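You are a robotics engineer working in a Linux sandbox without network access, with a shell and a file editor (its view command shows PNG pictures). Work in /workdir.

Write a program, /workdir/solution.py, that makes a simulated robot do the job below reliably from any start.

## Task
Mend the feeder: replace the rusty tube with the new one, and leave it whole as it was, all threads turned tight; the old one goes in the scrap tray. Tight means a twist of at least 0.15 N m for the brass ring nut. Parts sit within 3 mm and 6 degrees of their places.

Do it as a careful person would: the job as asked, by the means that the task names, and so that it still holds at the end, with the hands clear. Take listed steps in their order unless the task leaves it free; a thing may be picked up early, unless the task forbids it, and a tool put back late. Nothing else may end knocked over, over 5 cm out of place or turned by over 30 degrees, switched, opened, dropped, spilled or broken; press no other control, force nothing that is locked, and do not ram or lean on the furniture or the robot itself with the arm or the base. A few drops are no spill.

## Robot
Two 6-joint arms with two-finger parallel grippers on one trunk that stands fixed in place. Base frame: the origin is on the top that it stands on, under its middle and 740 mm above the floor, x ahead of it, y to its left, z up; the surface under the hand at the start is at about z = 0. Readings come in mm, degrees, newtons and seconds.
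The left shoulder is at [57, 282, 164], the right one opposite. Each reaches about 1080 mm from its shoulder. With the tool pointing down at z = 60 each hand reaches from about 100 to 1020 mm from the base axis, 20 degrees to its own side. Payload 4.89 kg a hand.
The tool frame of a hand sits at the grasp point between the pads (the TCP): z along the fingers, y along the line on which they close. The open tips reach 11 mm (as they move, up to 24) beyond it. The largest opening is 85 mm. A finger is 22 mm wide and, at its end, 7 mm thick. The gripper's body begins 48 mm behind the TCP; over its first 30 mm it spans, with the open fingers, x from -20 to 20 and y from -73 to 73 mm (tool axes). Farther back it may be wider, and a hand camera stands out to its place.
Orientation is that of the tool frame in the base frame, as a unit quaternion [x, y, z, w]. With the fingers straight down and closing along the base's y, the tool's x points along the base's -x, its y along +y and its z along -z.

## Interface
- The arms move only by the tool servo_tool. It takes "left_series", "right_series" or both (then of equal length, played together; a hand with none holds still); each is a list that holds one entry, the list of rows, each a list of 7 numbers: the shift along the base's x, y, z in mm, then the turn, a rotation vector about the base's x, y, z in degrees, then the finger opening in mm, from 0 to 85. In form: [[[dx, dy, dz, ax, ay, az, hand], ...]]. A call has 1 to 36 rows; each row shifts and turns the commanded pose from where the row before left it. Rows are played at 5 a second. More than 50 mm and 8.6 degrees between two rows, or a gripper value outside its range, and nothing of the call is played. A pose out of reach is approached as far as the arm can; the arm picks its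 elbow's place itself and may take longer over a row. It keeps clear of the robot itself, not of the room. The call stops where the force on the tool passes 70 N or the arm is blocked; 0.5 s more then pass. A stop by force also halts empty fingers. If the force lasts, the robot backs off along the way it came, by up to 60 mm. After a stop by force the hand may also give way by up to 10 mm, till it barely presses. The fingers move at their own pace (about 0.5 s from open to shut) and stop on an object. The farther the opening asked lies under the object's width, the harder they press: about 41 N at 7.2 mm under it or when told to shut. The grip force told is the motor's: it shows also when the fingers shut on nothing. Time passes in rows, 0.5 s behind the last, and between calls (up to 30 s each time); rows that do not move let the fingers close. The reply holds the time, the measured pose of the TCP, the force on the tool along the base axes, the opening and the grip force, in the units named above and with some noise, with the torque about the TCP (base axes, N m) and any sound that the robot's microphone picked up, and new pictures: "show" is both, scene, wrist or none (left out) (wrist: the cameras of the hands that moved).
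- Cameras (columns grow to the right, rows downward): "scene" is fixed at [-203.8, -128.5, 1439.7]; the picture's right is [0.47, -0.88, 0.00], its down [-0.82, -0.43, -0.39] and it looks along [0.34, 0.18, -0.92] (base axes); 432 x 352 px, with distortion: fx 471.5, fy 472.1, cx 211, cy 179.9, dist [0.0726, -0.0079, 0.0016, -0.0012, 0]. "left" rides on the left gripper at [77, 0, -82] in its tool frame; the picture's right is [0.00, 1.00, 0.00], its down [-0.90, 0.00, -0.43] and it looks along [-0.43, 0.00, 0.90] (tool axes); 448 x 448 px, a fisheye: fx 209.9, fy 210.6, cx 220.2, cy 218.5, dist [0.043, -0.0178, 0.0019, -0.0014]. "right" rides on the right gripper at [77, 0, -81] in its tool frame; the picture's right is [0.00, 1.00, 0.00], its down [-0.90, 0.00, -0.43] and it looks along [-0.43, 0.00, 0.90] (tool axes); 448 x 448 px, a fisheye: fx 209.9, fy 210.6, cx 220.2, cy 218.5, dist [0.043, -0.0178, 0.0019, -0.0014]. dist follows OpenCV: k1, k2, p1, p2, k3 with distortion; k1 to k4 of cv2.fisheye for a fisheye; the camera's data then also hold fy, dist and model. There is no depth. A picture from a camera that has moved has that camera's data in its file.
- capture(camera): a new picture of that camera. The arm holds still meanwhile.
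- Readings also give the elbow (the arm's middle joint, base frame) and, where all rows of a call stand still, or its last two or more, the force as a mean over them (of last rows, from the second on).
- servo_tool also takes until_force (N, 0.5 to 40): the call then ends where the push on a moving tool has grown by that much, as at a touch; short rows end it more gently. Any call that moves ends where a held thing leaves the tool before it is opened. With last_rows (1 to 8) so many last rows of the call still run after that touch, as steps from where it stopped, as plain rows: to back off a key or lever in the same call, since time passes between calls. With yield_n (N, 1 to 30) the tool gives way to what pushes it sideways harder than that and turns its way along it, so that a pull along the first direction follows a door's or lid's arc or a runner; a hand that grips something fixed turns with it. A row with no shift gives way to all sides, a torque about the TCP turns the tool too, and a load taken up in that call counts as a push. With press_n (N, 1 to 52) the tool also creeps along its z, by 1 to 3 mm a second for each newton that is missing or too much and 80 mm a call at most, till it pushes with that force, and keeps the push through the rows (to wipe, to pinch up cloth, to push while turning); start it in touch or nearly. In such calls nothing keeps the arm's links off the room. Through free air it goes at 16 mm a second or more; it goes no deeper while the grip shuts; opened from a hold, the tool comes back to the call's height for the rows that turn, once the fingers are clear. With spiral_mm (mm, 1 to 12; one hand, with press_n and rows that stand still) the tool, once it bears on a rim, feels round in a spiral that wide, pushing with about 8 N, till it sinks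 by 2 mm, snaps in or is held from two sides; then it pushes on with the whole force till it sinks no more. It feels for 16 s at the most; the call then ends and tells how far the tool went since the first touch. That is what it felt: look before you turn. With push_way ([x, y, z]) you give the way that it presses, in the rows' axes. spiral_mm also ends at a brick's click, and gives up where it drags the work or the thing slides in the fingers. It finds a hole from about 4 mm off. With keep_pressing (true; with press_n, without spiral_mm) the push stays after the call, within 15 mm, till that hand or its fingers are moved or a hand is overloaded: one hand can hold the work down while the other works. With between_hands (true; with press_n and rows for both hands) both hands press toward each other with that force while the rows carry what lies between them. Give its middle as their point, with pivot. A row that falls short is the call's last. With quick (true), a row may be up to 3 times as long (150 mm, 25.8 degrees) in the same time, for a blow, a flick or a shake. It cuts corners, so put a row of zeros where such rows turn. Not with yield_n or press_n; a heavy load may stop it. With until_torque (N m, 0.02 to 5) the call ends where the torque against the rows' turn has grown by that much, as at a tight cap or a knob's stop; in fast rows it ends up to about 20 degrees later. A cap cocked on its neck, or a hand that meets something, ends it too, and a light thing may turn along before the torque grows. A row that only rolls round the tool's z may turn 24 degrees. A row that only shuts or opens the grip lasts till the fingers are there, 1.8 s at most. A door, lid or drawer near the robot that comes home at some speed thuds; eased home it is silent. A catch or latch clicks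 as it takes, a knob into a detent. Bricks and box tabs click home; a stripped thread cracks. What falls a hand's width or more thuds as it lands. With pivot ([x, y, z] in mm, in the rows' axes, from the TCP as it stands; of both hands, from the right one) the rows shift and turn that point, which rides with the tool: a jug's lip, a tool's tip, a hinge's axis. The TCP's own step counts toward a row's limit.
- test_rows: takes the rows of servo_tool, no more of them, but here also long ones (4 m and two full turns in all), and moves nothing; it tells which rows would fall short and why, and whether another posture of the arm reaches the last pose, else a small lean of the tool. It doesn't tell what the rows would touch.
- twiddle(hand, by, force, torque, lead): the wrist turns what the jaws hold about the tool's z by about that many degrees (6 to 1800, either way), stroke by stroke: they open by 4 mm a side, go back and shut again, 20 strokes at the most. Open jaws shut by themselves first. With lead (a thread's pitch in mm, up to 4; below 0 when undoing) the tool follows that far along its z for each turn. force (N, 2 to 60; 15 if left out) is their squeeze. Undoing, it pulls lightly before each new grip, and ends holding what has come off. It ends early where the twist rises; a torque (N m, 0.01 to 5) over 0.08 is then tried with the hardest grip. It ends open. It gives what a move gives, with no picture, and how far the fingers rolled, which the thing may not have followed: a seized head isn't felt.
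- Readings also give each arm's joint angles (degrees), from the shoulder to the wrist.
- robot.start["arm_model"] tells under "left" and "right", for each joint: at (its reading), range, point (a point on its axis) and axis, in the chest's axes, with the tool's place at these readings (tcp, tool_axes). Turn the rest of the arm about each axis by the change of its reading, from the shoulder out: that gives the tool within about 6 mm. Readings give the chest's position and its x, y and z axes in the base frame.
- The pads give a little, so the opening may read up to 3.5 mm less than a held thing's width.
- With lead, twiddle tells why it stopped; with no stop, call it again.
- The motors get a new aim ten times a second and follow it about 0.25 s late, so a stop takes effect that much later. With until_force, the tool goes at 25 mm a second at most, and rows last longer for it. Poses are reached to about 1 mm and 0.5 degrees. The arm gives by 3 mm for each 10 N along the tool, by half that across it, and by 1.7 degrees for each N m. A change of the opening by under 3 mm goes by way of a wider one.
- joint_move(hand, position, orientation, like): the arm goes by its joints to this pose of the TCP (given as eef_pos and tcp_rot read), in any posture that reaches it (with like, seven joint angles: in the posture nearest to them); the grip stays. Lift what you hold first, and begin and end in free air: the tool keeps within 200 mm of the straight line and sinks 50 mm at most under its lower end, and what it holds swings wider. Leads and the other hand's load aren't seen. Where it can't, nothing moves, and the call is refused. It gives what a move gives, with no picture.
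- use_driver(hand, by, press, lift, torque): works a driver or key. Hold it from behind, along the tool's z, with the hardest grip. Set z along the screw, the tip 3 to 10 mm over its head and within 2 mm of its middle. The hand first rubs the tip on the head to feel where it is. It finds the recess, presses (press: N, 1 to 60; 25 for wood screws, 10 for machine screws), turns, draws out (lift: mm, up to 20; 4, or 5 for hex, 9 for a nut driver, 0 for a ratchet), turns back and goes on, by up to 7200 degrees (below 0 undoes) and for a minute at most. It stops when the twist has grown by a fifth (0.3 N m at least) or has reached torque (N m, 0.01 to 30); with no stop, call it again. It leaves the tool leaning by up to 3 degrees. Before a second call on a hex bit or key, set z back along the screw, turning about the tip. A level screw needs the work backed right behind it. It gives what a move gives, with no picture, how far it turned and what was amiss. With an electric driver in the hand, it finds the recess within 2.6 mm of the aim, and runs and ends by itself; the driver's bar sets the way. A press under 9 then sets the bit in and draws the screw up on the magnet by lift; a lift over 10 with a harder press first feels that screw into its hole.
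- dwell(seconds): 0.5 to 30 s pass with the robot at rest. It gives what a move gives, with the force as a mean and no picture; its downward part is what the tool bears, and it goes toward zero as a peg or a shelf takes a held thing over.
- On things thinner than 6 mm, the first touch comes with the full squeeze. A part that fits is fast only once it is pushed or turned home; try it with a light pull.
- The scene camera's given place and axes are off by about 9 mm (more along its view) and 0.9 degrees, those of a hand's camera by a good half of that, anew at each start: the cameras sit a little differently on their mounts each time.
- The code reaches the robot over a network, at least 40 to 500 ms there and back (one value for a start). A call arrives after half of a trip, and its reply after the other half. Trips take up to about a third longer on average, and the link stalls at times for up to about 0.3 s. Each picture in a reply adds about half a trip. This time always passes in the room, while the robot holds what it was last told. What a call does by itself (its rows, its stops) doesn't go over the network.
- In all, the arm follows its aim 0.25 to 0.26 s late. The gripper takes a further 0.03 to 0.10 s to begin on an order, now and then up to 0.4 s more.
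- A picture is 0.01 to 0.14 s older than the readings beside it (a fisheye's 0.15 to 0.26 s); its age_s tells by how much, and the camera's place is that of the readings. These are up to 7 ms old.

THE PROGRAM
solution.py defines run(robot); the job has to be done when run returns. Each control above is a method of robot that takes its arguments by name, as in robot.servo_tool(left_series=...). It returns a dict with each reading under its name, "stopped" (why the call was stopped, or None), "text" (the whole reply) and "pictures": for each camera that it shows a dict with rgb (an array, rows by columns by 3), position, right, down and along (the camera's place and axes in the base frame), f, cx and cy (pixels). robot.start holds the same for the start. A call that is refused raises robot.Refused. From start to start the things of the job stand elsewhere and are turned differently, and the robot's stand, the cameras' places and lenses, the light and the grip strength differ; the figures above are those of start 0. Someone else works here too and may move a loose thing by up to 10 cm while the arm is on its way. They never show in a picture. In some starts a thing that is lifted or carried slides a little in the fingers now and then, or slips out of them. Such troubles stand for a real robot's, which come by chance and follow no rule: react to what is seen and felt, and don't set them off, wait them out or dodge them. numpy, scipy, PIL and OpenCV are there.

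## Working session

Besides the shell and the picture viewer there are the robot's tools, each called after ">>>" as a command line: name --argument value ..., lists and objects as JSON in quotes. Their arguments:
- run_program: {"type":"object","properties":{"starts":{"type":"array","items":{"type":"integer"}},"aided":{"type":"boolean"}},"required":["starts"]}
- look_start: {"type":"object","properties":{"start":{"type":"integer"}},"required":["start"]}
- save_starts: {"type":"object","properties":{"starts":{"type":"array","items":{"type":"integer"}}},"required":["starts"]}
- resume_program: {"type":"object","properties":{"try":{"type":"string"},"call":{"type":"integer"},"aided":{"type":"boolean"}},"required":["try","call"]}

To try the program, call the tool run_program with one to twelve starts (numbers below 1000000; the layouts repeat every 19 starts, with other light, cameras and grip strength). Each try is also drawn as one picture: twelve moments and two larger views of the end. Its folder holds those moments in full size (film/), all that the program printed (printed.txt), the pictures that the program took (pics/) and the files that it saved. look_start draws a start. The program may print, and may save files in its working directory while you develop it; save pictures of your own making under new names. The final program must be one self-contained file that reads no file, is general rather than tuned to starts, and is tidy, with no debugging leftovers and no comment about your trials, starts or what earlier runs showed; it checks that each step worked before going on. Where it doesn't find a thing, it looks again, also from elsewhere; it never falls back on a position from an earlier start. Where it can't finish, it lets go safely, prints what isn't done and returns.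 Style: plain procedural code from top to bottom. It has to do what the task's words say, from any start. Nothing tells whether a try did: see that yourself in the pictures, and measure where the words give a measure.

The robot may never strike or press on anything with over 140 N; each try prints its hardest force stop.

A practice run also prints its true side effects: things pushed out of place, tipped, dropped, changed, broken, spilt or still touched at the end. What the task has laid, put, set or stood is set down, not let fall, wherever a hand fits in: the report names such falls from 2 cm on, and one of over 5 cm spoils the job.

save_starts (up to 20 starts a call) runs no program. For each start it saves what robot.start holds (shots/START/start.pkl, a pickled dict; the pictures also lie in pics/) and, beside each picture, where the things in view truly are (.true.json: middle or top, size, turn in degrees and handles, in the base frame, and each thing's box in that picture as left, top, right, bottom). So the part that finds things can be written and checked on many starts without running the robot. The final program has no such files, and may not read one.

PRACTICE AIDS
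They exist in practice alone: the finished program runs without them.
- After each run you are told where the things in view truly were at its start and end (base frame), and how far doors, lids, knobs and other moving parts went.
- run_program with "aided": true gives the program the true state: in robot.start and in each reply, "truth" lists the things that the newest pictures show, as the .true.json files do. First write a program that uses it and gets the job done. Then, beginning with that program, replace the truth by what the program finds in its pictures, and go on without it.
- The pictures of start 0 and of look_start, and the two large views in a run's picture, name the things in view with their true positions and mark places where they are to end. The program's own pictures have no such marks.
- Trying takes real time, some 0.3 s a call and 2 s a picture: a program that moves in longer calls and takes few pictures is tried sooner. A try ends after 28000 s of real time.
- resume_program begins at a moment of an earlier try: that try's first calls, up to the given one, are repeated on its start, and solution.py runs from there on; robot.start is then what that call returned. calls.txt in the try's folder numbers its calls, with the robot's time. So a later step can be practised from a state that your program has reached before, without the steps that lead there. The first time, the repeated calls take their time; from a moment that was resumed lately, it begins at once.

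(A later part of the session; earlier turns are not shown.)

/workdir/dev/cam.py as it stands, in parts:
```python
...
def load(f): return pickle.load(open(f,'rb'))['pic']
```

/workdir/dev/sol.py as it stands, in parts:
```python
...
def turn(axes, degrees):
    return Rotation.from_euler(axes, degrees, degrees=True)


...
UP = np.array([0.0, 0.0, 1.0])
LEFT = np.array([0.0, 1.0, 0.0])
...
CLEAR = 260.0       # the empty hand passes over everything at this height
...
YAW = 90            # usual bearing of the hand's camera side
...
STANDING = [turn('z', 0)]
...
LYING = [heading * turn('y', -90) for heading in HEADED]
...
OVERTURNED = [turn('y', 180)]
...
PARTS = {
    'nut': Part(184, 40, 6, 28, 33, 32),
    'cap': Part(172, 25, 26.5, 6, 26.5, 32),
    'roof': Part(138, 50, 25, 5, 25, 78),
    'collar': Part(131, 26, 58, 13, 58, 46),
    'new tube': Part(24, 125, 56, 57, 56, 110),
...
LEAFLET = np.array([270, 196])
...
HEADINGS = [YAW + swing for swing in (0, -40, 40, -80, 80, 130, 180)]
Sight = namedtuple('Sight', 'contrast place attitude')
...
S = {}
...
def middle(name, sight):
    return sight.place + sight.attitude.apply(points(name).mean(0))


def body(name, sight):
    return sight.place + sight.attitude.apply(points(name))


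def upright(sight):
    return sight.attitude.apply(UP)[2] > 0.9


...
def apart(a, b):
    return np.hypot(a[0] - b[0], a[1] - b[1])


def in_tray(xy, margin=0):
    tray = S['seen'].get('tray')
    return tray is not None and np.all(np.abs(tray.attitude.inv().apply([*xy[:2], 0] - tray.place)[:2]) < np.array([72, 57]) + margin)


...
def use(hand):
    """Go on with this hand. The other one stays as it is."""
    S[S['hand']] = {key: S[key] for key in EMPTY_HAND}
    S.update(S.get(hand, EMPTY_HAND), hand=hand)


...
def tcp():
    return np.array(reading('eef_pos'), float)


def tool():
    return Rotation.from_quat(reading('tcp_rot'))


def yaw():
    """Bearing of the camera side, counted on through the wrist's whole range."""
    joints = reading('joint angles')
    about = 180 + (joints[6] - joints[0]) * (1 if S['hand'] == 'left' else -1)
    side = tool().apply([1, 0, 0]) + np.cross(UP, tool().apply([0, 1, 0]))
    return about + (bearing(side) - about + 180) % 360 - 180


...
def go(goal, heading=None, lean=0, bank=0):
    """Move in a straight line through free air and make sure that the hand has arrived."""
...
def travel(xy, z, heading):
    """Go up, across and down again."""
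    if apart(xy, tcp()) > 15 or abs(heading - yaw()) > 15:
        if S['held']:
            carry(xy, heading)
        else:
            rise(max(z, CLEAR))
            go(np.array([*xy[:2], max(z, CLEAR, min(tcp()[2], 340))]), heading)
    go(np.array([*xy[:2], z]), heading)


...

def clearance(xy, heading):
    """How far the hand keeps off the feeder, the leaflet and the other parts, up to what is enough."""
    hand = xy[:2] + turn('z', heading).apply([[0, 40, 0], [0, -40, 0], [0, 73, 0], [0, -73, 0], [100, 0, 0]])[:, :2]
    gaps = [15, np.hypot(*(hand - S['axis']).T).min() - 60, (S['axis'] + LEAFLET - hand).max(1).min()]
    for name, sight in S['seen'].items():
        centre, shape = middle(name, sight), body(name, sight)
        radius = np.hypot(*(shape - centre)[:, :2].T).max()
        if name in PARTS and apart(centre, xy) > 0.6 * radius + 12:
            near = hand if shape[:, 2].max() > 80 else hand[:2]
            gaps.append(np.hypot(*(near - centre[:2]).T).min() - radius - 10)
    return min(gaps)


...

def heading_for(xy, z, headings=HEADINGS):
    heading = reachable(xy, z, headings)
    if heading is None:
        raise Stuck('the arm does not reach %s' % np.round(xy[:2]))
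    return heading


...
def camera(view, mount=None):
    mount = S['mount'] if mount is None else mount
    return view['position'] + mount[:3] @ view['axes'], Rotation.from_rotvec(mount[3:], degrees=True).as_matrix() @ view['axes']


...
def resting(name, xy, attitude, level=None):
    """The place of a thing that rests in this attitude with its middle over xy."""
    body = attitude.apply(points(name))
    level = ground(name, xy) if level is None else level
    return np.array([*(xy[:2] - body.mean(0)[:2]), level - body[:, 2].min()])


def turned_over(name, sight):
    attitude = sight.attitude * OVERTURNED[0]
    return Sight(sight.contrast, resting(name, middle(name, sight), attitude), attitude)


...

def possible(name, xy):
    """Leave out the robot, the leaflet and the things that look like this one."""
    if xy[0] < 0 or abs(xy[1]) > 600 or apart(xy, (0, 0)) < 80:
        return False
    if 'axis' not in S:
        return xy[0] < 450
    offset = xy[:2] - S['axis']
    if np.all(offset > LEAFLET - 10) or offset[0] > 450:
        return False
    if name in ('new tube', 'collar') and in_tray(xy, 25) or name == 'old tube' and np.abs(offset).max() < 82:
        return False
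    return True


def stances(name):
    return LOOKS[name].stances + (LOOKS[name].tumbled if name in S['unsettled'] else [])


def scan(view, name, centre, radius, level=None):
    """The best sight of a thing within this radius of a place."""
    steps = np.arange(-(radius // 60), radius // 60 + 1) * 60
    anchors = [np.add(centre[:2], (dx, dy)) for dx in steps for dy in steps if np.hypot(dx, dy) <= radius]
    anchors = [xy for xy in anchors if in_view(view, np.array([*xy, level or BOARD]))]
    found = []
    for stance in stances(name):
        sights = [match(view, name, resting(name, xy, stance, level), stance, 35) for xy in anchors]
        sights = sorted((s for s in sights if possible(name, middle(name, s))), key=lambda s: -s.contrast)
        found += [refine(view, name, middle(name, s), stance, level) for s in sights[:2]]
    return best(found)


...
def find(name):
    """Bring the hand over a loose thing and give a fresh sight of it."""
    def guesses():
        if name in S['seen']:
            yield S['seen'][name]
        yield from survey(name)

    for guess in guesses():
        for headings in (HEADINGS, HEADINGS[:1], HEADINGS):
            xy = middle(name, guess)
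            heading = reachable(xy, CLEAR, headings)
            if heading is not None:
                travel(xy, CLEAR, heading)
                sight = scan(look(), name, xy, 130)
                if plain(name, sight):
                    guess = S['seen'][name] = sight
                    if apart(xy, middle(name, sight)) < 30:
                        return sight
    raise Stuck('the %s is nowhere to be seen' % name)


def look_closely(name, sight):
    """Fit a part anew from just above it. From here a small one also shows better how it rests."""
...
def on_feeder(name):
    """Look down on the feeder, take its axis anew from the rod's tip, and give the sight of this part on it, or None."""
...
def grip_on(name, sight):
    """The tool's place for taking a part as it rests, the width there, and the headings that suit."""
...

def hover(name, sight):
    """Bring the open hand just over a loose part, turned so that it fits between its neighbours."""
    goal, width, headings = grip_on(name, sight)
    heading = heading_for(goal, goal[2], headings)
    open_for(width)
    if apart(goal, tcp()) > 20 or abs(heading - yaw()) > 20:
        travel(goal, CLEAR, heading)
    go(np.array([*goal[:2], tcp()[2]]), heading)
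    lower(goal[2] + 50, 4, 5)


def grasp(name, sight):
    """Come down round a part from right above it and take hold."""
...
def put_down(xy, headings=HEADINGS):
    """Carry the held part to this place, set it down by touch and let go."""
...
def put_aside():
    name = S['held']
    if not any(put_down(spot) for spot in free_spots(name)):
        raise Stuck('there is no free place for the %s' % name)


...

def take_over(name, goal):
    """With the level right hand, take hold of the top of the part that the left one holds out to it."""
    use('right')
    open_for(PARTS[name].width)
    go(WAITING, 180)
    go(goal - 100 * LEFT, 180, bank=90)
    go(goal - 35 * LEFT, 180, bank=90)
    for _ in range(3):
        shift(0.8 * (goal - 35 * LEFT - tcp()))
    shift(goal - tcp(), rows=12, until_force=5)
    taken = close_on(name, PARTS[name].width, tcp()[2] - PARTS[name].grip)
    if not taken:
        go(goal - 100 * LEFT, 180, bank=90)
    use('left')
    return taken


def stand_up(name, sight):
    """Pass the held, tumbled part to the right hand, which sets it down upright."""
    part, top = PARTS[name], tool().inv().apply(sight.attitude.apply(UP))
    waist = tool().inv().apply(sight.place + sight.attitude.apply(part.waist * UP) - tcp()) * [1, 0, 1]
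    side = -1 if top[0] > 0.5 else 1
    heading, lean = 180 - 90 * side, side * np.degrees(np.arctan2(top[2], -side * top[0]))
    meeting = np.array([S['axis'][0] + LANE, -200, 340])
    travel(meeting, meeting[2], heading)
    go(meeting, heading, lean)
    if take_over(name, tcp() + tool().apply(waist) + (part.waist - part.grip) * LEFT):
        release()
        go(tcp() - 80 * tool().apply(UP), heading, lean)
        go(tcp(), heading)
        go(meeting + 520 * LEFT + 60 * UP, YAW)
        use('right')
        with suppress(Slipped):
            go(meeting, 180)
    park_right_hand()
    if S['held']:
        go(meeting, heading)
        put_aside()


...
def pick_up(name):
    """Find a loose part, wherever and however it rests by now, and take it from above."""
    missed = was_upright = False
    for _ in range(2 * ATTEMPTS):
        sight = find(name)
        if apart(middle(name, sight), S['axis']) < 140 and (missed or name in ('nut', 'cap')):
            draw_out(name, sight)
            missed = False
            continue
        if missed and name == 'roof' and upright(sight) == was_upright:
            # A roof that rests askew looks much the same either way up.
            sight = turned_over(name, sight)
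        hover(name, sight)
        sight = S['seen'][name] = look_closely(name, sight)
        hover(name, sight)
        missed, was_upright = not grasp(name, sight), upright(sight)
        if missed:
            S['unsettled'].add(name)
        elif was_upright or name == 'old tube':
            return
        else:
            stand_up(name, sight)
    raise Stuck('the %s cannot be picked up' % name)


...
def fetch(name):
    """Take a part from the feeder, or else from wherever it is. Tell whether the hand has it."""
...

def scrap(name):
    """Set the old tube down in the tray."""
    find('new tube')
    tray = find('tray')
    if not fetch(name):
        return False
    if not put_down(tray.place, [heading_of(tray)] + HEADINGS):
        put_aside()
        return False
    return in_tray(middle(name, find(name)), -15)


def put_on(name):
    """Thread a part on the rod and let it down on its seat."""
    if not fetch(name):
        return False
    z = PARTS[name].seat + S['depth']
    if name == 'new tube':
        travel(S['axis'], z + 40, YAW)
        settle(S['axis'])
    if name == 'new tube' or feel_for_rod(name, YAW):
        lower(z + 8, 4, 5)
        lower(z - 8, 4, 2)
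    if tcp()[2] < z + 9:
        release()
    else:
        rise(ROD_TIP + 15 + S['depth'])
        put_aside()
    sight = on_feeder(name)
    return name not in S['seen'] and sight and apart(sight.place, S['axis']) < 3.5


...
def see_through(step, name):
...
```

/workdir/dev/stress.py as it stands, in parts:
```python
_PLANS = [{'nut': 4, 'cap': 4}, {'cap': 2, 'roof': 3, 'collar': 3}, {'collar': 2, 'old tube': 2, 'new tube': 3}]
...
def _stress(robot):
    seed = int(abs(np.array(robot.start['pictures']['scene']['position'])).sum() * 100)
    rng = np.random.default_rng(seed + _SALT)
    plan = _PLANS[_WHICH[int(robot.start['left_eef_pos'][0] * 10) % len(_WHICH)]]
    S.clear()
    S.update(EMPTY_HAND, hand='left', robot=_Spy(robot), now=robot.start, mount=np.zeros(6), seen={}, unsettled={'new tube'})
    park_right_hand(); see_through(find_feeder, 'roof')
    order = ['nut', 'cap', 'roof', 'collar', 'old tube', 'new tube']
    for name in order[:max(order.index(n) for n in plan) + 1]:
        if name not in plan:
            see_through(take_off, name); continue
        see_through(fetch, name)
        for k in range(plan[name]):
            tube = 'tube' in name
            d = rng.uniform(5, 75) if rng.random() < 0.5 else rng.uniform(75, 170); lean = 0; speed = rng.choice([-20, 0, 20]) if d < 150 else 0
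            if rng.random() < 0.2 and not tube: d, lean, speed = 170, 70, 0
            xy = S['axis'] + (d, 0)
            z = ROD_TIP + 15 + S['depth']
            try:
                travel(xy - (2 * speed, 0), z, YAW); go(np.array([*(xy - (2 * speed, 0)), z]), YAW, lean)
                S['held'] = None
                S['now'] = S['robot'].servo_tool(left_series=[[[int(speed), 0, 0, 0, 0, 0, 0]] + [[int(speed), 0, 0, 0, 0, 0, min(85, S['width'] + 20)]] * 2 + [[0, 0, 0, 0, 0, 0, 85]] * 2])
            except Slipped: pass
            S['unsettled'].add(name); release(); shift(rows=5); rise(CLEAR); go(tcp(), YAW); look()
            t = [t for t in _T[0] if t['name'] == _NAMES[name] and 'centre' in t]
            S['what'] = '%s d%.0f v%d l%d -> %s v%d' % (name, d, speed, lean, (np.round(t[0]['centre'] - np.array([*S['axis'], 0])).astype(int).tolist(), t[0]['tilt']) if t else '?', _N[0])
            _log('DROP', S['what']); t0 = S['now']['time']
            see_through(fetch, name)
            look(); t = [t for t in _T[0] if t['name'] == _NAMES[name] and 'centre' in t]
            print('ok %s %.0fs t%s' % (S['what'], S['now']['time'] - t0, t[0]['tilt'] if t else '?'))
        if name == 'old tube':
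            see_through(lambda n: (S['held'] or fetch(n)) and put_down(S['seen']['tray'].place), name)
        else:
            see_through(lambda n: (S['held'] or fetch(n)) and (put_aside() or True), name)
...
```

```bash
cd /workdir; cat > dev/lg.sh <<'E'
# lg.sh run_start pattern-from [n]
awk -v p="$2" '$0~p{q=1} q' /workdir/runs/$1/log.txt | grep -v "  test\|rod tip\|heading_for\|weight\|lower\|find (\|on_feeder\|close_on\|  refine" | sed 's/ F (.*g / g/; s/the commanded pose is now the measured one//; s/ None) ->/) ->/' | cut -c1-${4:-165} | head -${3:-30}
E
chmod +x dev/lg.sh; dev/lg.sh 023_start7 "DROP new tube d52" 16; echo; dev/lg.sh 023_start13 "DROP new tube d63" 9; echo; dev/lg.sh 023_start11 "DROP roof d75" 22; echo; dev/lg.sh 023_start14 "DROP collar d31" 10
```

```text
 696 c527 DROP new tube d52 v-20 l0 -> ([139, 1, 40], 90) v48 | p (257.9 21.3 333.9) y90 g80.1 l
 714 c546 scan (view52 new tube (340 100) 360) -> <0.79 (418.2 20 40) h180 u0.0> | p (329.7 100 399.4) y90 g80.1 l
 721 c551 scan (view53 new tube (361.2 20 40) 130) -> <0.76 (417.5 20.9 40) h180 u0.0> | p (360.1 20 262.2) y50 g80.1 l
 734 c559 look_closely (new tube <0.76 (417.5 20.9 40) h180 u0.0>) -> <0.55 (402.5 19.9 40) h180 u0.0> | p (360.9 20.9 97) y0 g80.1 l
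 749 c572 grasp (new tube <0.55 (402.5 19.9 40) h180 u0.0>) -> True | p (345.6 19.5 47.1) y0 g55.6 l
 808 c601 put_down ((384.4 270.6)) -> True | p (383.3 268.6 93.9) y90 g80.0 l
 808 c601 stand_up (new tube <0.55 (402.5 19.9 40) h180 u0.0>) -> None | p (383.3 268.6 93.9) y90 g80.0 l
 811 c605 scan (view55 new tube (384.4 270.6 69) 130) -> <0.81 (398.4 344.1 40) h-90 u0.0> | p (384.4 271 259.1) y90 g80.0 l
 823 c613 look_closely (new tube <0.81 (398.4 344.1 40) h-90 u0.0>) -> <0.52 (398.2 324.1 40) h-90 u0.0> | p (399 288.3 95.9) y90 g80.0 l
 848 c630 grasp (new tube <0.52 (398.2 324.1 40) h-90 u0.0>) -> True | p (398 267.4 46.7) y90 g55.4 l
 903 c658 put_down ((384.4 270.6)) -> True | p (383.4 270.7 91.9) y90 g80.4 l
 903 c658 stand_up (new tube <0.52 (398.2 324.1 40) h-90 u0.0>) -> None | p (383.4 270.7 91.9) y90 g80.4 l
 906 c662 scan (view57 new tube (384.4 270.6 69) 130) -> <0.80 (398 346.8 40) h-90 u0.0> | p (385.7 269.8 260.4) y90 g80.4 l
 919 c670 look_closely (new tube <0.80 (398 346.8 40) h-90 u0.0>) -> <0.51 (398.8 326.8 40) h-92 u0.0> | p (399.2 290.7 96) y90 g80.4 l
 945 c688 grasp (new tube <0.51 (398.8 326.8 40) h-92 u0.0>) -> True | p (397.1 269.3 46.4) y88 g55.4 l
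1000 c716 put_down ((384.4 270.6)) -> True | p (384.1 271.3 91.2) y90 g80.6 l

 673 c521 DROP new tube d63 v20 l0 -> ([133, 0, 40], 90) v43 | p (304.7 21.1 333.2) y90 g79.8 l
 691 c540 scan (view47 new tube (340 100) 360) -> <0.75 (413.5 19.3 40) h180 u0.0> | p (329.4 99.7 399.8) y90 g79.8 l
 696 c545 scan (view48 new tube (356.5 19.3 40) 130) -> <0.78 (413.3 20.9 40) h180 u0.0> | p (355.9 20.3 260.9) y50 g79.8 l
 710 c553 look_closely (new tube <0.78 (413.3 20.9 40) h180 u0.0>) -> <0.56 (396 20.8 40) h180 u0.0> | p (356 21.2 96.8) y0 g79.8 l
 719 c561 grasp (new tube <0.56 (396 20.8 40) h180 u0.0>) -> True | p (338.8 21 46.7) y0 g54.6 l
 776 c590 put_down ((383.8 271)) -> True | p (382.8 269.8 92.1) y90 g80.4 l
 776 c590 stand_up (new tube <0.56 (396 20.8 40) h180 u0.0>) -> None | p (382.8 269.8 92.1) y90 g80.4 l
 779 c594 scan (view50 new tube (383.8 271 69) 130) -> <0.81 (380.9 346.2 40) h-90 u0.0> | p (384.5 271.7 262.5) y90 g80.4 l
 790 c600 look_closely (new tube <0.81 (380.9 346.2 40) h-90 u0.0>) -> <0.55 (380.9 326.1 40) h-90 u0.0> | p (382.7 289.9 92.3) y90 g80.4 l

 681 c449 DROP roof d75 v20 l0 -> ([141, 5, 29], 180) v44 | p (309.2 -130.5 260.2) y90 g48.7 l
 702 c468 scan (view48 roof (340 100) 360) -> <0.85 (414 -120.2 46) h0 u-1.0> | p (329.8 99.8 400.7) y90 g48.7 l
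 708 c473 scan (view49 roof (414 -120.2 28.8) 130) -> <0.92 (415.7 -123.4 46) h0 u-1.0> | p (415.4 -119.8 261.3) y50 g48.7 l
 719 c479 look_closely (roof <0.92 (415.7 -123.4 46) h0 u-1.0>) -> <0.90 (416.1 -124.5 46) h0 u-1.0> | p (415.3 -123.5 100.4) y50 g48.7 l
 732 c489 grasp (roof <0.90 (416.1 -124.5 46) h0 u-1.0>) -> True | p (415.6 -124.5 51.2) y50 g24.7 l
 799 c520 put_down ((645.4 -130.1)) -> True | p (647.3 -132.4 108.1) y90 g49.2 r
 809 c523 stand_up (roof <0.90 (416.1 -124.5 46) h0 u-1.0>) -> None | p (435.4 322 398.2) y90 g49.4 l
 819 c543 scan (view51 roof (340 100) 360) -> <0.78 (646.8 -131.8 12) h0 u1.0> | p (331 100.3 400) y90 g49.4 l
 829 c562 scan (view52 roof (340 -180) 360) -> <0.83 (646.1 -131.7 12) h0 u1.0> | p (329.8 -179.9 400.2) y90 g49.4 l
 839 c581 scan (view53 roof (340 0) 360) -> <0.89 (646.4 -132.4 12) h0 u1.0> | p (449.2 -0.5 400.6) y90 g49.4 l
 849 c600 scan (view54 roof (340 280) 360) -> <0.19 (-39.6 151.9 -0) h0 u1.0> | p (330.8 280 400.7) y90 g49.4 l
 856 c604 scan (view55 roof (340 -80) 360) -> <0.79 (646.3 -131.1 12) h0 u1.0> | p (190.6 -79.6 400) y90 g49.4 l
 868 c623 scan (view56 roof (340 480) 360) -> <0.20 (107.7 139.2 0) h0 u1.0> | p (360.9 478.7 400.4) y90 g49.4 l
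 868 c623 pick_up (roof) RAISED Stuck('the roof is nowhere to be seen') | p (360.9 478.7 400.4) y90 g49.4 l
Traceback (most recent call last):
  File "solution.py", line 1093, in run
    try: _stress(robot)
         ~~~~~~~^^^^^^^
  File "solution.py", line 1085, in _stress
    see_through(fetch, name)
    ~~~~~~~~~~~^^^^^^^^^^^^^
  File "solution.py", line 963, in see_through

1122 c689 DROP collar d31 v20 l0 -> ([339, 176, 23], 4) v64 | p (275.3 20.2 260) y90 g82.4 l
1144 c708 scan (view68 collar (340 100) 360) -> <0.54 (568.7 196.9 31) h0 u-1.0> | p (329.1 99.7 400.4) y90 g82.4 l
1154 c713 scan (view69 collar (568.7 196.9 22.8) 130) -> <0.58 (562.6 197.3 31) h0 u-1.0> | p (567.4 196.3 260) y270 g82.4 l
1167 c719 look_closely (collar <0.58 (562.6 197.3 31) h0 u-1.0>) -> <0.56 (563.5 198.4 12) h0 u1.0> | p (564.3 198.6 83.3) y270 g82.4 l
1176 c726 grasp (collar <0.56 (563.5 198.4 12) h0 u1.0>) -> False | p (562.8 198.6 89) y270 g82.4 l
1180 c730 scan (view71 collar (563.5 198.4 20.2) 130) -> <0.65 (563.5 194.7 31) h0 u-1.0> | p (563.7 198.4 260.5) y270 g82.4 l
1192 c736 look_closely (collar <0.65 (563.5 194.7 31) h0 u-1.0>) -> <0.60 (564.1 195.3 12) h0 u1.0> | p (564.2 195.1 83) y270 g82.4 l
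1200 c743 grasp (collar <0.60 (564.1 195.3 12) h0 u1.0>) -> False | p (563.4 195.2 88) y270 g82.4 l
1204 c747 scan (view73 collar (564.1 195.3 20.3) 130) -> <0.64 (563.7 195 31) h0 u-1.0> | p (564.7 194.1 261.1) y270 g82.4 l
1217 c753 look_closely (collar <0.64 (563.7 195 31) h0 u-1.0>) -> <0.61 (563.9 195.7 12) h0 u1.0> | p (564.1 195.4 81.3) y270 g82.4 l
```

```bash
cd /workdir; dev/lg.sh 023_start1 "DROP new tube d92" 200 | grep -v "scan\|look_closely" | head -34; echo; dev/lg.sh 023_start13 "DROP collar d63" 10 220; grep -h "thud" runs/023_start{0,2}/log.txt | cut -c1-110
```

```text
 981 c692 DROP new tube d92 v20 l0 -> ([185, -66, 40], 90) v64 | p (337.4 20.1 333.8) y90 g80.5 l
1034 c731 grasp (new tube <0.55 (450.8 -48 40) h176 u0.0>) -> True | p (393.9 -44.1 47.9) y-4 g55.2 l
1077 c754   !! stopped in row 24 (left hand): the held thing left the tool;  [] | p (385.1 -200.5 103.3) y90 g55.2 l
1085 c755 put_down ((385.1 270.7)) RAISED Slipped() | p (386.2 270.7 102.9) y90 g80.3 l
1085 c755 stand_up (new tube <0.55 (450.8 -48 40) h176 u0.0>) RAISED Slipped() | p (386.2 270.7 102.9) y90 g80.3 l
1085 c755 pick_up (new tube) RAISED Slipped() | p (386.2 270.7 102.9) y90 g80.3 l
1144 c801 grasp (new tube <0.54 (390.6 261.5 40) h-92 u0.0>) -> True | p (389.8 204.2 46.7) y89 g55.4 l
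1202 c828 put_down ((385.1 420.7)) -> True | p (385.5 423.3 92.3) y90 g79.7 l
1202 c828 stand_up (new tube <0.54 (390.6 261.5 40) h-92 u0.0>) -> None | p (385.5 423.3 92.3) y90 g79.7 l
1230 c849 grasp (new tube <0.51 (395.4 479.9 40) h-90 u0.0>) -> True | p (395.1 422.8 46.5) y90 g54.4 l
1291 c877 put_down ((385.1 420.7)) -> True | p (385.2 419.7 91.5) y90 g80.3 l
1291 c877 stand_up (new tube <0.51 (395.4 479.9 40) h-90 u0.0>) -> None | p (385.2 419.7 91.5) y90 g80.3 l
1321 c899 grasp (new tube <0.51 (385.1 478 40) h-90 u0.0>) -> True | p (385.6 420.6 46.8) y90 g54.4 l
1380 c926 put_down ((385.1 420.7)) -> True | p (385.6 420.6 91.2) y90 g80.5 l
1380 c926 stand_up (new tube <0.51 (385.1 478 40) h-90 u0.0>) -> None | p (385.6 420.6 91.2) y90 g80.5 l
1408 c946 grasp (new tube <0.54 (389.8 480 40) h-90 u0.0>) -> True | p (390.2 422.9 46.8) y90 g55.5 l
1468 c974 put_down ((385.1 420.7)) -> True | p (382.7 420.4 92.4) y90 g80.9 l
1468 c974 stand_up (new tube <0.54 (389.8 480 40) h-90 u0.0>) -> None | p (382.7 420.4 92.4) y90 g80.9 l
1503 c1001 grasp (new tube <0.56 (388.9 479 40) h-90 u0.0>) -> True | p (390 422.3 46.6) y90 g55.7 l
1563 c1028 put_down ((385.1 420.7)) -> True | p (385.2 419.8 93.1) y90 g80.4 l
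1563 c1028 stand_up (new tube <0.56 (388.9 479 40) h-90 u0.0>) -> None | p (385.2 419.8 93.1) y90 g80.4 l
1590 c1048 grasp (new tube <0.50 (399.6 476.2 40) h-90 u0.0>) -> True | p (399.2 419.1 46.4) y90 g55.6 l
1633 c1070   !! stopped in row 12 (left hand): the held thing left the tool;  ['heard: thud'] | p (385.6 -199.9 340.2) y90 g55.6 l
1638 c1071 put_down ((385.1 420.7)) RAISED Slipped() | p (385.8 -200.9 127.1) y90 g80.6 l
1638 c1071 stand_up (new tube <0.50 (399.6 476.2 40) h-90 u0.0>) RAISED Slipped() | p (385.8 -200.9 127.1) y90 g80.6 l
1638 c1071 pick_up (new tube) RAISED Slipped() | p (385.8 -200.9 127.1) y90 g80.6 l
1709 c1120 grasp (new tube <0.46 (455.7 -197.5 28) h-93 u0.0>) -> True | p (453 -254.2 33.1) y87 g55.5 l
1714 c1124   !! None ['heard: thud'] | p (384.5 -199.4 101.4) y90 g55.5 l
1719 c1125 stand_up (new tube <0.46 (455.7 -197.5 28) h-93 u0.0>) RAISED Slipped() | p (385.8 -200.9 339.1) y90 g80.5 l
1719 c1125 pick_up (new tube) RAISED Slipped() | p (385.8 -200.9 339.1) y90 g80.5 l
1796 c1218   !! stopped in row 1 (left hand): the force on the tool passed its limit at 79 N (the readings are from after the stop);  [] | p (648.9 207.2 262.9) y141
1814 c1236 grasp (new tube <0.32 (587.1 262.8 40) h-40 u0.0>) -> False | p (651.5 207.9 255.3) y144 g82.1 l
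1851 c1267 grasp (new tube <0.41 (659.8 198.3 40) h158 u0.0>) -> False | p (632.7 209.1 237.8) y158 g81.3 l
1979 c1397 pick_up (new tube) RAISED Stuck('the new tube is nowhere to be seen') | p (615.2 233.9 260.5) y270 g80.5 l

 282 c198 DROP collar d63 v-20 l0 -> ([75, -2, 33], 37) v10 | p (267.1 21.5 259.7) y90 g84.8 l
 299 c217 scan (view14 collar (340 100) 360) -> <0.68 (299 11.6 31) h0 u-1.0> | p (329.6 99.5 400.1) y90 g84.8 l
 305 c222 scan (view15 collar (299 11.6 22.8) 130) -> <0.86 (297.4 18.1 31) h0 u-1.0> | p (298.8 13.3 258.2) y10 g84.8 l
 316 c228 look_closely (collar <0.86 (297.4 18.1 31) h0 u-1.0>) -> <0.47 (291.9 27 41) h-33 u0.0> | p (299.5 15.2 83.8) y10 g84.8 l
 342 c247   !! stopped in row 1 (left hand): the force on the tool passed its limit at 70 N (the readings are from after the stop);  [] | p (303.2 20.1 47.7) y-33 g84.8 l
 347 c249 grasp (collar <0.47 (291.9 27 41) h-33 u0.0>) -> False | p (305.2 17.9 94.8) y-33 g82.5 l
 352 c255 scan (view17 collar (298.8 22.5 41) 130) -> <0.88 (318.9 11.4 12) h0 u1.0> | p (297.9 22.5 260.4) y10 g82.5 l
 381 c267 draw_out (collar <0.88 (318.9 11.4 12) h0 u1.0>) -> None | p (404.1 1.4 260.3) y-5 g85.0 l
 386 c272 scan (view18 collar (393.6 4.1 20.2) 130) -> <0.90 (392.3 2.92 12) h0 u1.0> | p (393.8 3.2 260.7) y90 g85.0 l
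 397 c278 look_closely (collar <0.90 (392.3 2.92 12) h0 u1.0>) -> <0.89 (392 3.1 12) h0 u1.0> | p (391.4 3.5 86.5) y90 g82.4 l
 243 c158   !! None ['heard: thud'] | p (394.4 21.7 234) y90 F (0 0 -0.5) T 0.04 g 26.7 l
 522 c363   !! None ['heard: thud'] | p (361.4 20.5 257.9) y90 F (-0.4 -0.7 -0.9) T 0.02 g 24.8 l
 590 c422   !! None ['heard: thud'] | p (282.7 20 258.9) y90 F (-0.4 -0.1 -1.5) T 0 g 24.6 l
 757 c538   !! None ['heard: thud'] | p (273 19.6 257.6) y90 F (-0.8 -0.7 -1.2) T 0.01 g 26.1 l
1010 c730   !! None ['heard: thud'] | p (279 21.3 235.2) y90 F (0.3 -0.9 -0.1) T -0.05 g 58.1 l
1083 c791   !! None ['heard: thud'] | p (291.3 19.8 235.3) y90 F (0.1 0.3 -0.2) T -0.05 g 57.1 l
 223 c149   !! None ['heard: thud'] | p (394.3 -29.1 232.6) y90 F (-0.2 -0.3 0.8) T 0.05 g 26.6 l
 381 c263   !! None ['heard: thud'] | p (388.5 -30.2 233.7) y90 F (-0.3 0.2 0.8) T 0.02 g 26.3 l
 470 c343   !! None ['heard: thud'] | p (248.2 -30 260.2) y90 F (0.4 -0.4 -0.1) T -0.02 g 25.0 l
 684 c509   !! None ['heard: thud'] | p (395.4 -31.3 258.4) y90 F (0.1 -0.1 -0.9) T 0.02 g 26.0 l
 851 c652   !! None ['heard: thud'] | p (372.1 -30 235) y90 F (-0.2 -0.7 -0.5) T 0 g 57.2 l
 917 c712   !! None ['heard: thud'] | p (287.4 -29.9 234.9) y90 F (-0.3 -1.3 0) T -0.01 g 57.9 l
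```

```bash
cd /workdir/dev; cat > ed.py <<'E'
s=open('sol.py').read()
def rep(a,b,n=1):
    global s
    assert s.count(a)==n,(a,s.count(a)); s=s.replace(a,b)
def between(a,b,new):
    global s
    i=s.index(a); j=s.index(b,i); s=s[:i]+new+s[j:]
def save(): open('sol.py','w').write(s)
E
python - <<'E'
from ed import *
rep("""            go(np.array([*xy[:2], max(z, CLEAR, min(tcp()[2], 340))]), heading)""","""            go(np.array([*xy[:2], max(z, CLEAR)]), heading)""")
between("def clearance(xy, heading):","def heading_for(",
'''def outline(xy, heading):
    """The hand seen from above: its fingers, its sides, its back and its camera."""
    return xy[:2] + turn('z', heading).apply([[0, 40, 0], [0, -40, 0], [0, 73, 0], [0, -73, 0], [-50, 0, 0], [100, 0, 0]])[:, :2]


def off_leaflet(places):
    """How far all these places keep off the ground that the leaflet leans over."""
    return (S['axis'] + LEAFLET - places[:, :2]).max(1).min(initial=np.inf)


def clearance(xy, heading):
    """How far the hand keeps off the feeder, the leaflet and the other parts, up to what is enough."""
    hand = outline(xy, heading)
    gaps = [15, np.hypot(*(hand - S['axis']).T).min() - 60, off_leaflet(hand)]
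    for name, sight in S['seen'].items():
        centre, shape = middle(name, sight), body(name, sight)
        radius = np.hypot(*(shape - centre)[:, :2].T).max()
        if name in PARTS and apart(centre, xy) > 0.6 * radius + 12:
            near = hand if shape[:, 2].max() > 80 else hand[:2]
            gaps.append(np.hypot(*(near - centre[:2]).T).min() - radius - 10)
    return min(gaps)


def reachable(xy, z, headings=HEADINGS):
    """The first of the clearest headings with which the arm can come down at this place, or None."""
    start = np.array([*tcp()[:2], max(tcp()[2], CLEAR)])
    for heading in sorted(headings, key=lambda heading: -clearance(xy, heading)):
        moves = [[*(start - tcp()), 0, 0, 0], [*([*xy[:2], CLEAR] - start), 0, 0, heading - yaw()], [0, 0, z - CLEAR, 0, 0, 0]]
        rows = [np.round(move, 1).tolist() + [S['opening']] for move in moves]
        if off_leaflet(outline(xy, heading)) > 0:
            if 'fall short' not in S['robot'].test_rows(**{S['hand'] + '_series': [rows]})['text']:
                return heading
    return None


''')
between("def possible(name, xy):","def stances(name):",
'''def possible(view, name, sight):
    """Leave out the robot, the leaflet and the things that look like this one."""
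    centre = middle(name, sight)
    if centre[0] < 0 or abs(centre[1]) > 600 or apart(centre, (0, 0)) < 80:
        return False
    if 'axis' not in S:
        return centre[0] < 450
    offset, ray = centre[:2] - S['axis'], np.linspace(view['position'], centre, 40)
    under_leaflet = ray[:, 2] < 80 + 1.4 * (ray[:, 0] - S['axis'][0] - LEAFLET[0])
    if offset[0] > 450 or off_leaflet(ray[under_leaflet]) < 10:
        return False
    if name in ('new tube', 'collar') and in_tray(centre, 25) or name == 'old tube' and np.abs(offset).max() < 82:
        return False
    return True


''')
rep("if possible(name, middle(name, s))), key","if possible(view, name, s)), key")
rep("'the %s is nowhere to be seen'","'the %s is nowhere to be found within reach'")
rep("""        hover(name, sight)
        sight = S['seen'][name] = look_closely(name, sight)
        hover(name, sight)
""","""        hover(name, sight)
        if upright(sight) or 'tube' not in name:
            sight = S['seen'][name] = look_closely(name, sight)
            hover(name, sight)
""")
rep("""        if apart(middle(name, sight), S['axis']) < 140 and (missed or name in ('nut', 'cap')):
""","""        goal, _, headings = grip_on(name, sight)
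        cramped = name in ('nut', 'cap') and max(clearance(goal, heading) for heading in headings) < 0
        if apart(middle(name, sight), S['axis']) < 140 and (missed or cramped):
""")
rep("elif was_upright or name == 'old tube':","elif was_upright:")
rep('''def take_over(name, goal):
    """With the level right hand, take hold of the top of the part that the left one holds out to it."""
    use('right')''','''def take_over(name, underside):
    """With the level right hand, take hold of the top of the part that the left one holds out to it."""
    grip = PARTS[name].grip - (15 if 'tube' in name else 0)
    goal = underside - grip * LEFT
    use('right')''')
rep("tcp()[2] - PARTS[name].grip)","tcp()[2] - grip)")
rep("""    part, top = PARTS[name], tool().inv()""","""    if 'tube' in name and (tcp() - middle(name, sight)) @ sight.attitude.apply(UP) > 10:
        sight = turned_over(name, sight)
    part, top = PARTS[name], tool().inv()""")
rep("(part.waist - part.grip) * LEFT","part.waist * LEFT")
rep("LANE, -200, 340])","LANE, -130, 340])")
rep("go(meeting + 520 * LEFT + 60 * UP, YAW)","go(meeting + 500 * LEFT + 60 * UP, YAW)")
between("def scrap(name):","def put_on(name):",
'''def scrapped(name):
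    return all(in_tray(point, 3) for point in body(name, find(name)))


def scrap(name):
    """Set the old tube down in the tray."""
    find('new tube')
    tray = find('tray')
    if name in S['unsettled'] and not on_feeder(name) and scrapped(name):
        return True
    if not fetch(name):
        return False
    if not put_down(tray.place):
        put_aside()
    return scrapped(name)


''')
save()
E
grep -n "turned_over" sol.py; python - <<'E'
import sys; sys.path.insert(0,'/workdir/dev')
from sol import *
S.update(axis=np.array([0,0.]),seen={})
for a in (STANDING[0],LYING[1],OVERTURNED[0]):
    s=Sight(1,resting('new tube',np.array([200.,0]),a),a); t=turned_over('new tube',s); print(s.place.round(),a.apply(UP).round(2),t.place.round(),t.attitude.apply(UP).round(2))
E
grep -A14 "DROP collar d31" ../runs/023_start14/log.txt | tail -1 >/dev/null; awk '/DROP collar d31/{q=1} q' ../runs/023_start14/log.txt | grep "lower\|close_on" | head -6 | cut -c1-150
```

```text
454:def turned_over(name, sight):
544:        close = turned_over(name, close) if edge > mouth + 0.1 else close
739:        sight = turned_over(name, sight)
795:            sight = turned_over(name, sight)
[200.   0.  12.] [0. 0. 1.] [200.  -0. 126.] [ 0.  0. -1.]
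[249.  28.  40.] [-0.87 -0.5   0.  ] [151. -29.  40.] [ 0.87  0.5  -0.  ]
[200.   0. 126.] [ 0.  0. -1.] [200.  -0.  12.] [-0.  0.  1.]
1166 c717 lower (83 4 5) -> False | p (564.3 198.6 83.2) y270 F (0.7 -0.3 -1.1) T 0.02 g 82.4 l
1170 c722 lower (88 4 5) -> False | p (563 198.4 83.6) y270 F (0 -0.9 -0.7) T 0.01 g 82.4 l
1173 c724 lower (68 4 5) -> True | p (563.1 198.3 72.6) y270 F (0.3 0.8 -0.6) T -0.02 g 82.4 l
1175 c725 lower (38 4 3) -> True | p (562.6 198.7 65.2) y270 F (-0.1 0.3 -0.4) T -0.03 g 82.4 l
1191 c734 lower (83 4 5) -> False | p (564.2 195.2 82.8) y270 F (-0.3 -0.2 0.6) T 0.02 g 82.4 l
1195 c739 lower (88 4 5) -> False | p (563.3 195 82.9) y270 F (-0.3 0.5 -0.5) T 0.03 g 82.4 l
```

```bash
cd /workdir/dev; python - <<'E'
s=open('stress.py').read()
s=s.replace("plan = _PLANS[_WHICH[int(robot.start['left_eef_pos'][0] * 10) % len(_WHICH)]]","plan = min(_WHICH, key=lambda p: np.linalg.norm(np.array(p[0]) - robot.start['left_eef_pos']))[1]")
s=s.replace("""        for k in range(plan[name]):
""","""        if plan[name] == 'flip':
            put_aside(); sight = find(name); hover(name, sight); grasp(name, sight)
            fake = turned_over(name, sight); fake = fake._replace(place=fake.place + 0 * UP)
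            stand_up(name, fake); S['unsettled'].add(name); print('flipped', find(name).attitude.apply(UP)); see_through(fetch, name)
        for k in range(0 if plan[name] == 'flip' else 1 if plan[name] == 'plain' else plan[name]):
""")
s=s.replace("            xy = S['axis'] + (d, 0)\n","            if plan[name] == 'plain': d, lean, speed = 160, 0, 0\n            xy = S['axis'] + (d, 0)\n")
s=s.replace("see_through(lambda n: (S['held'] or fetch(n)) and put_down(S['seen']['tray'].place), name)","put_down(S['seen']['tray'].place); see_through(scrap, name)")
open('stress.py','w').write(s)
E
cat > mk.py <<'E'
# mk.py salt "{start: plan}" -> ../solution.py (stress build)
import sys,pickle
plan=eval(sys.argv[2]); w=[(list(pickle.load(open('../shots/%d/start.pkl'%k,'rb'))['left_eef_pos']),v) for k,v in plan.items()]
open('../solution.py','w').write(open('sol.py').read()+open('dbg.py').read()+'\n_SALT=%s; _WHICH=%r\n'%(sys.argv[1],[([float(x) for x in p],v) for p,v in w])+open('stress.py').read())
print(list(plan))
E
python mk.py 2 "{0:{'roof':'flip'}, 2:{'roof':'plain'}, 1:{'old tube':1,'new tube':3}, 13:{'old tube':2,'new tube':2}, 7:{'old tube':2,'new tube':2}, 9:{'old tube':2,'new tube':2}, 11:{'new tube':2}, 5:{'old tube':3}, 4:{'cap':6}, 14:{'collar':6}}"
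```

```text
[0, 2, 1, 13, 7, 9, 11, 5, 4, 14]
```

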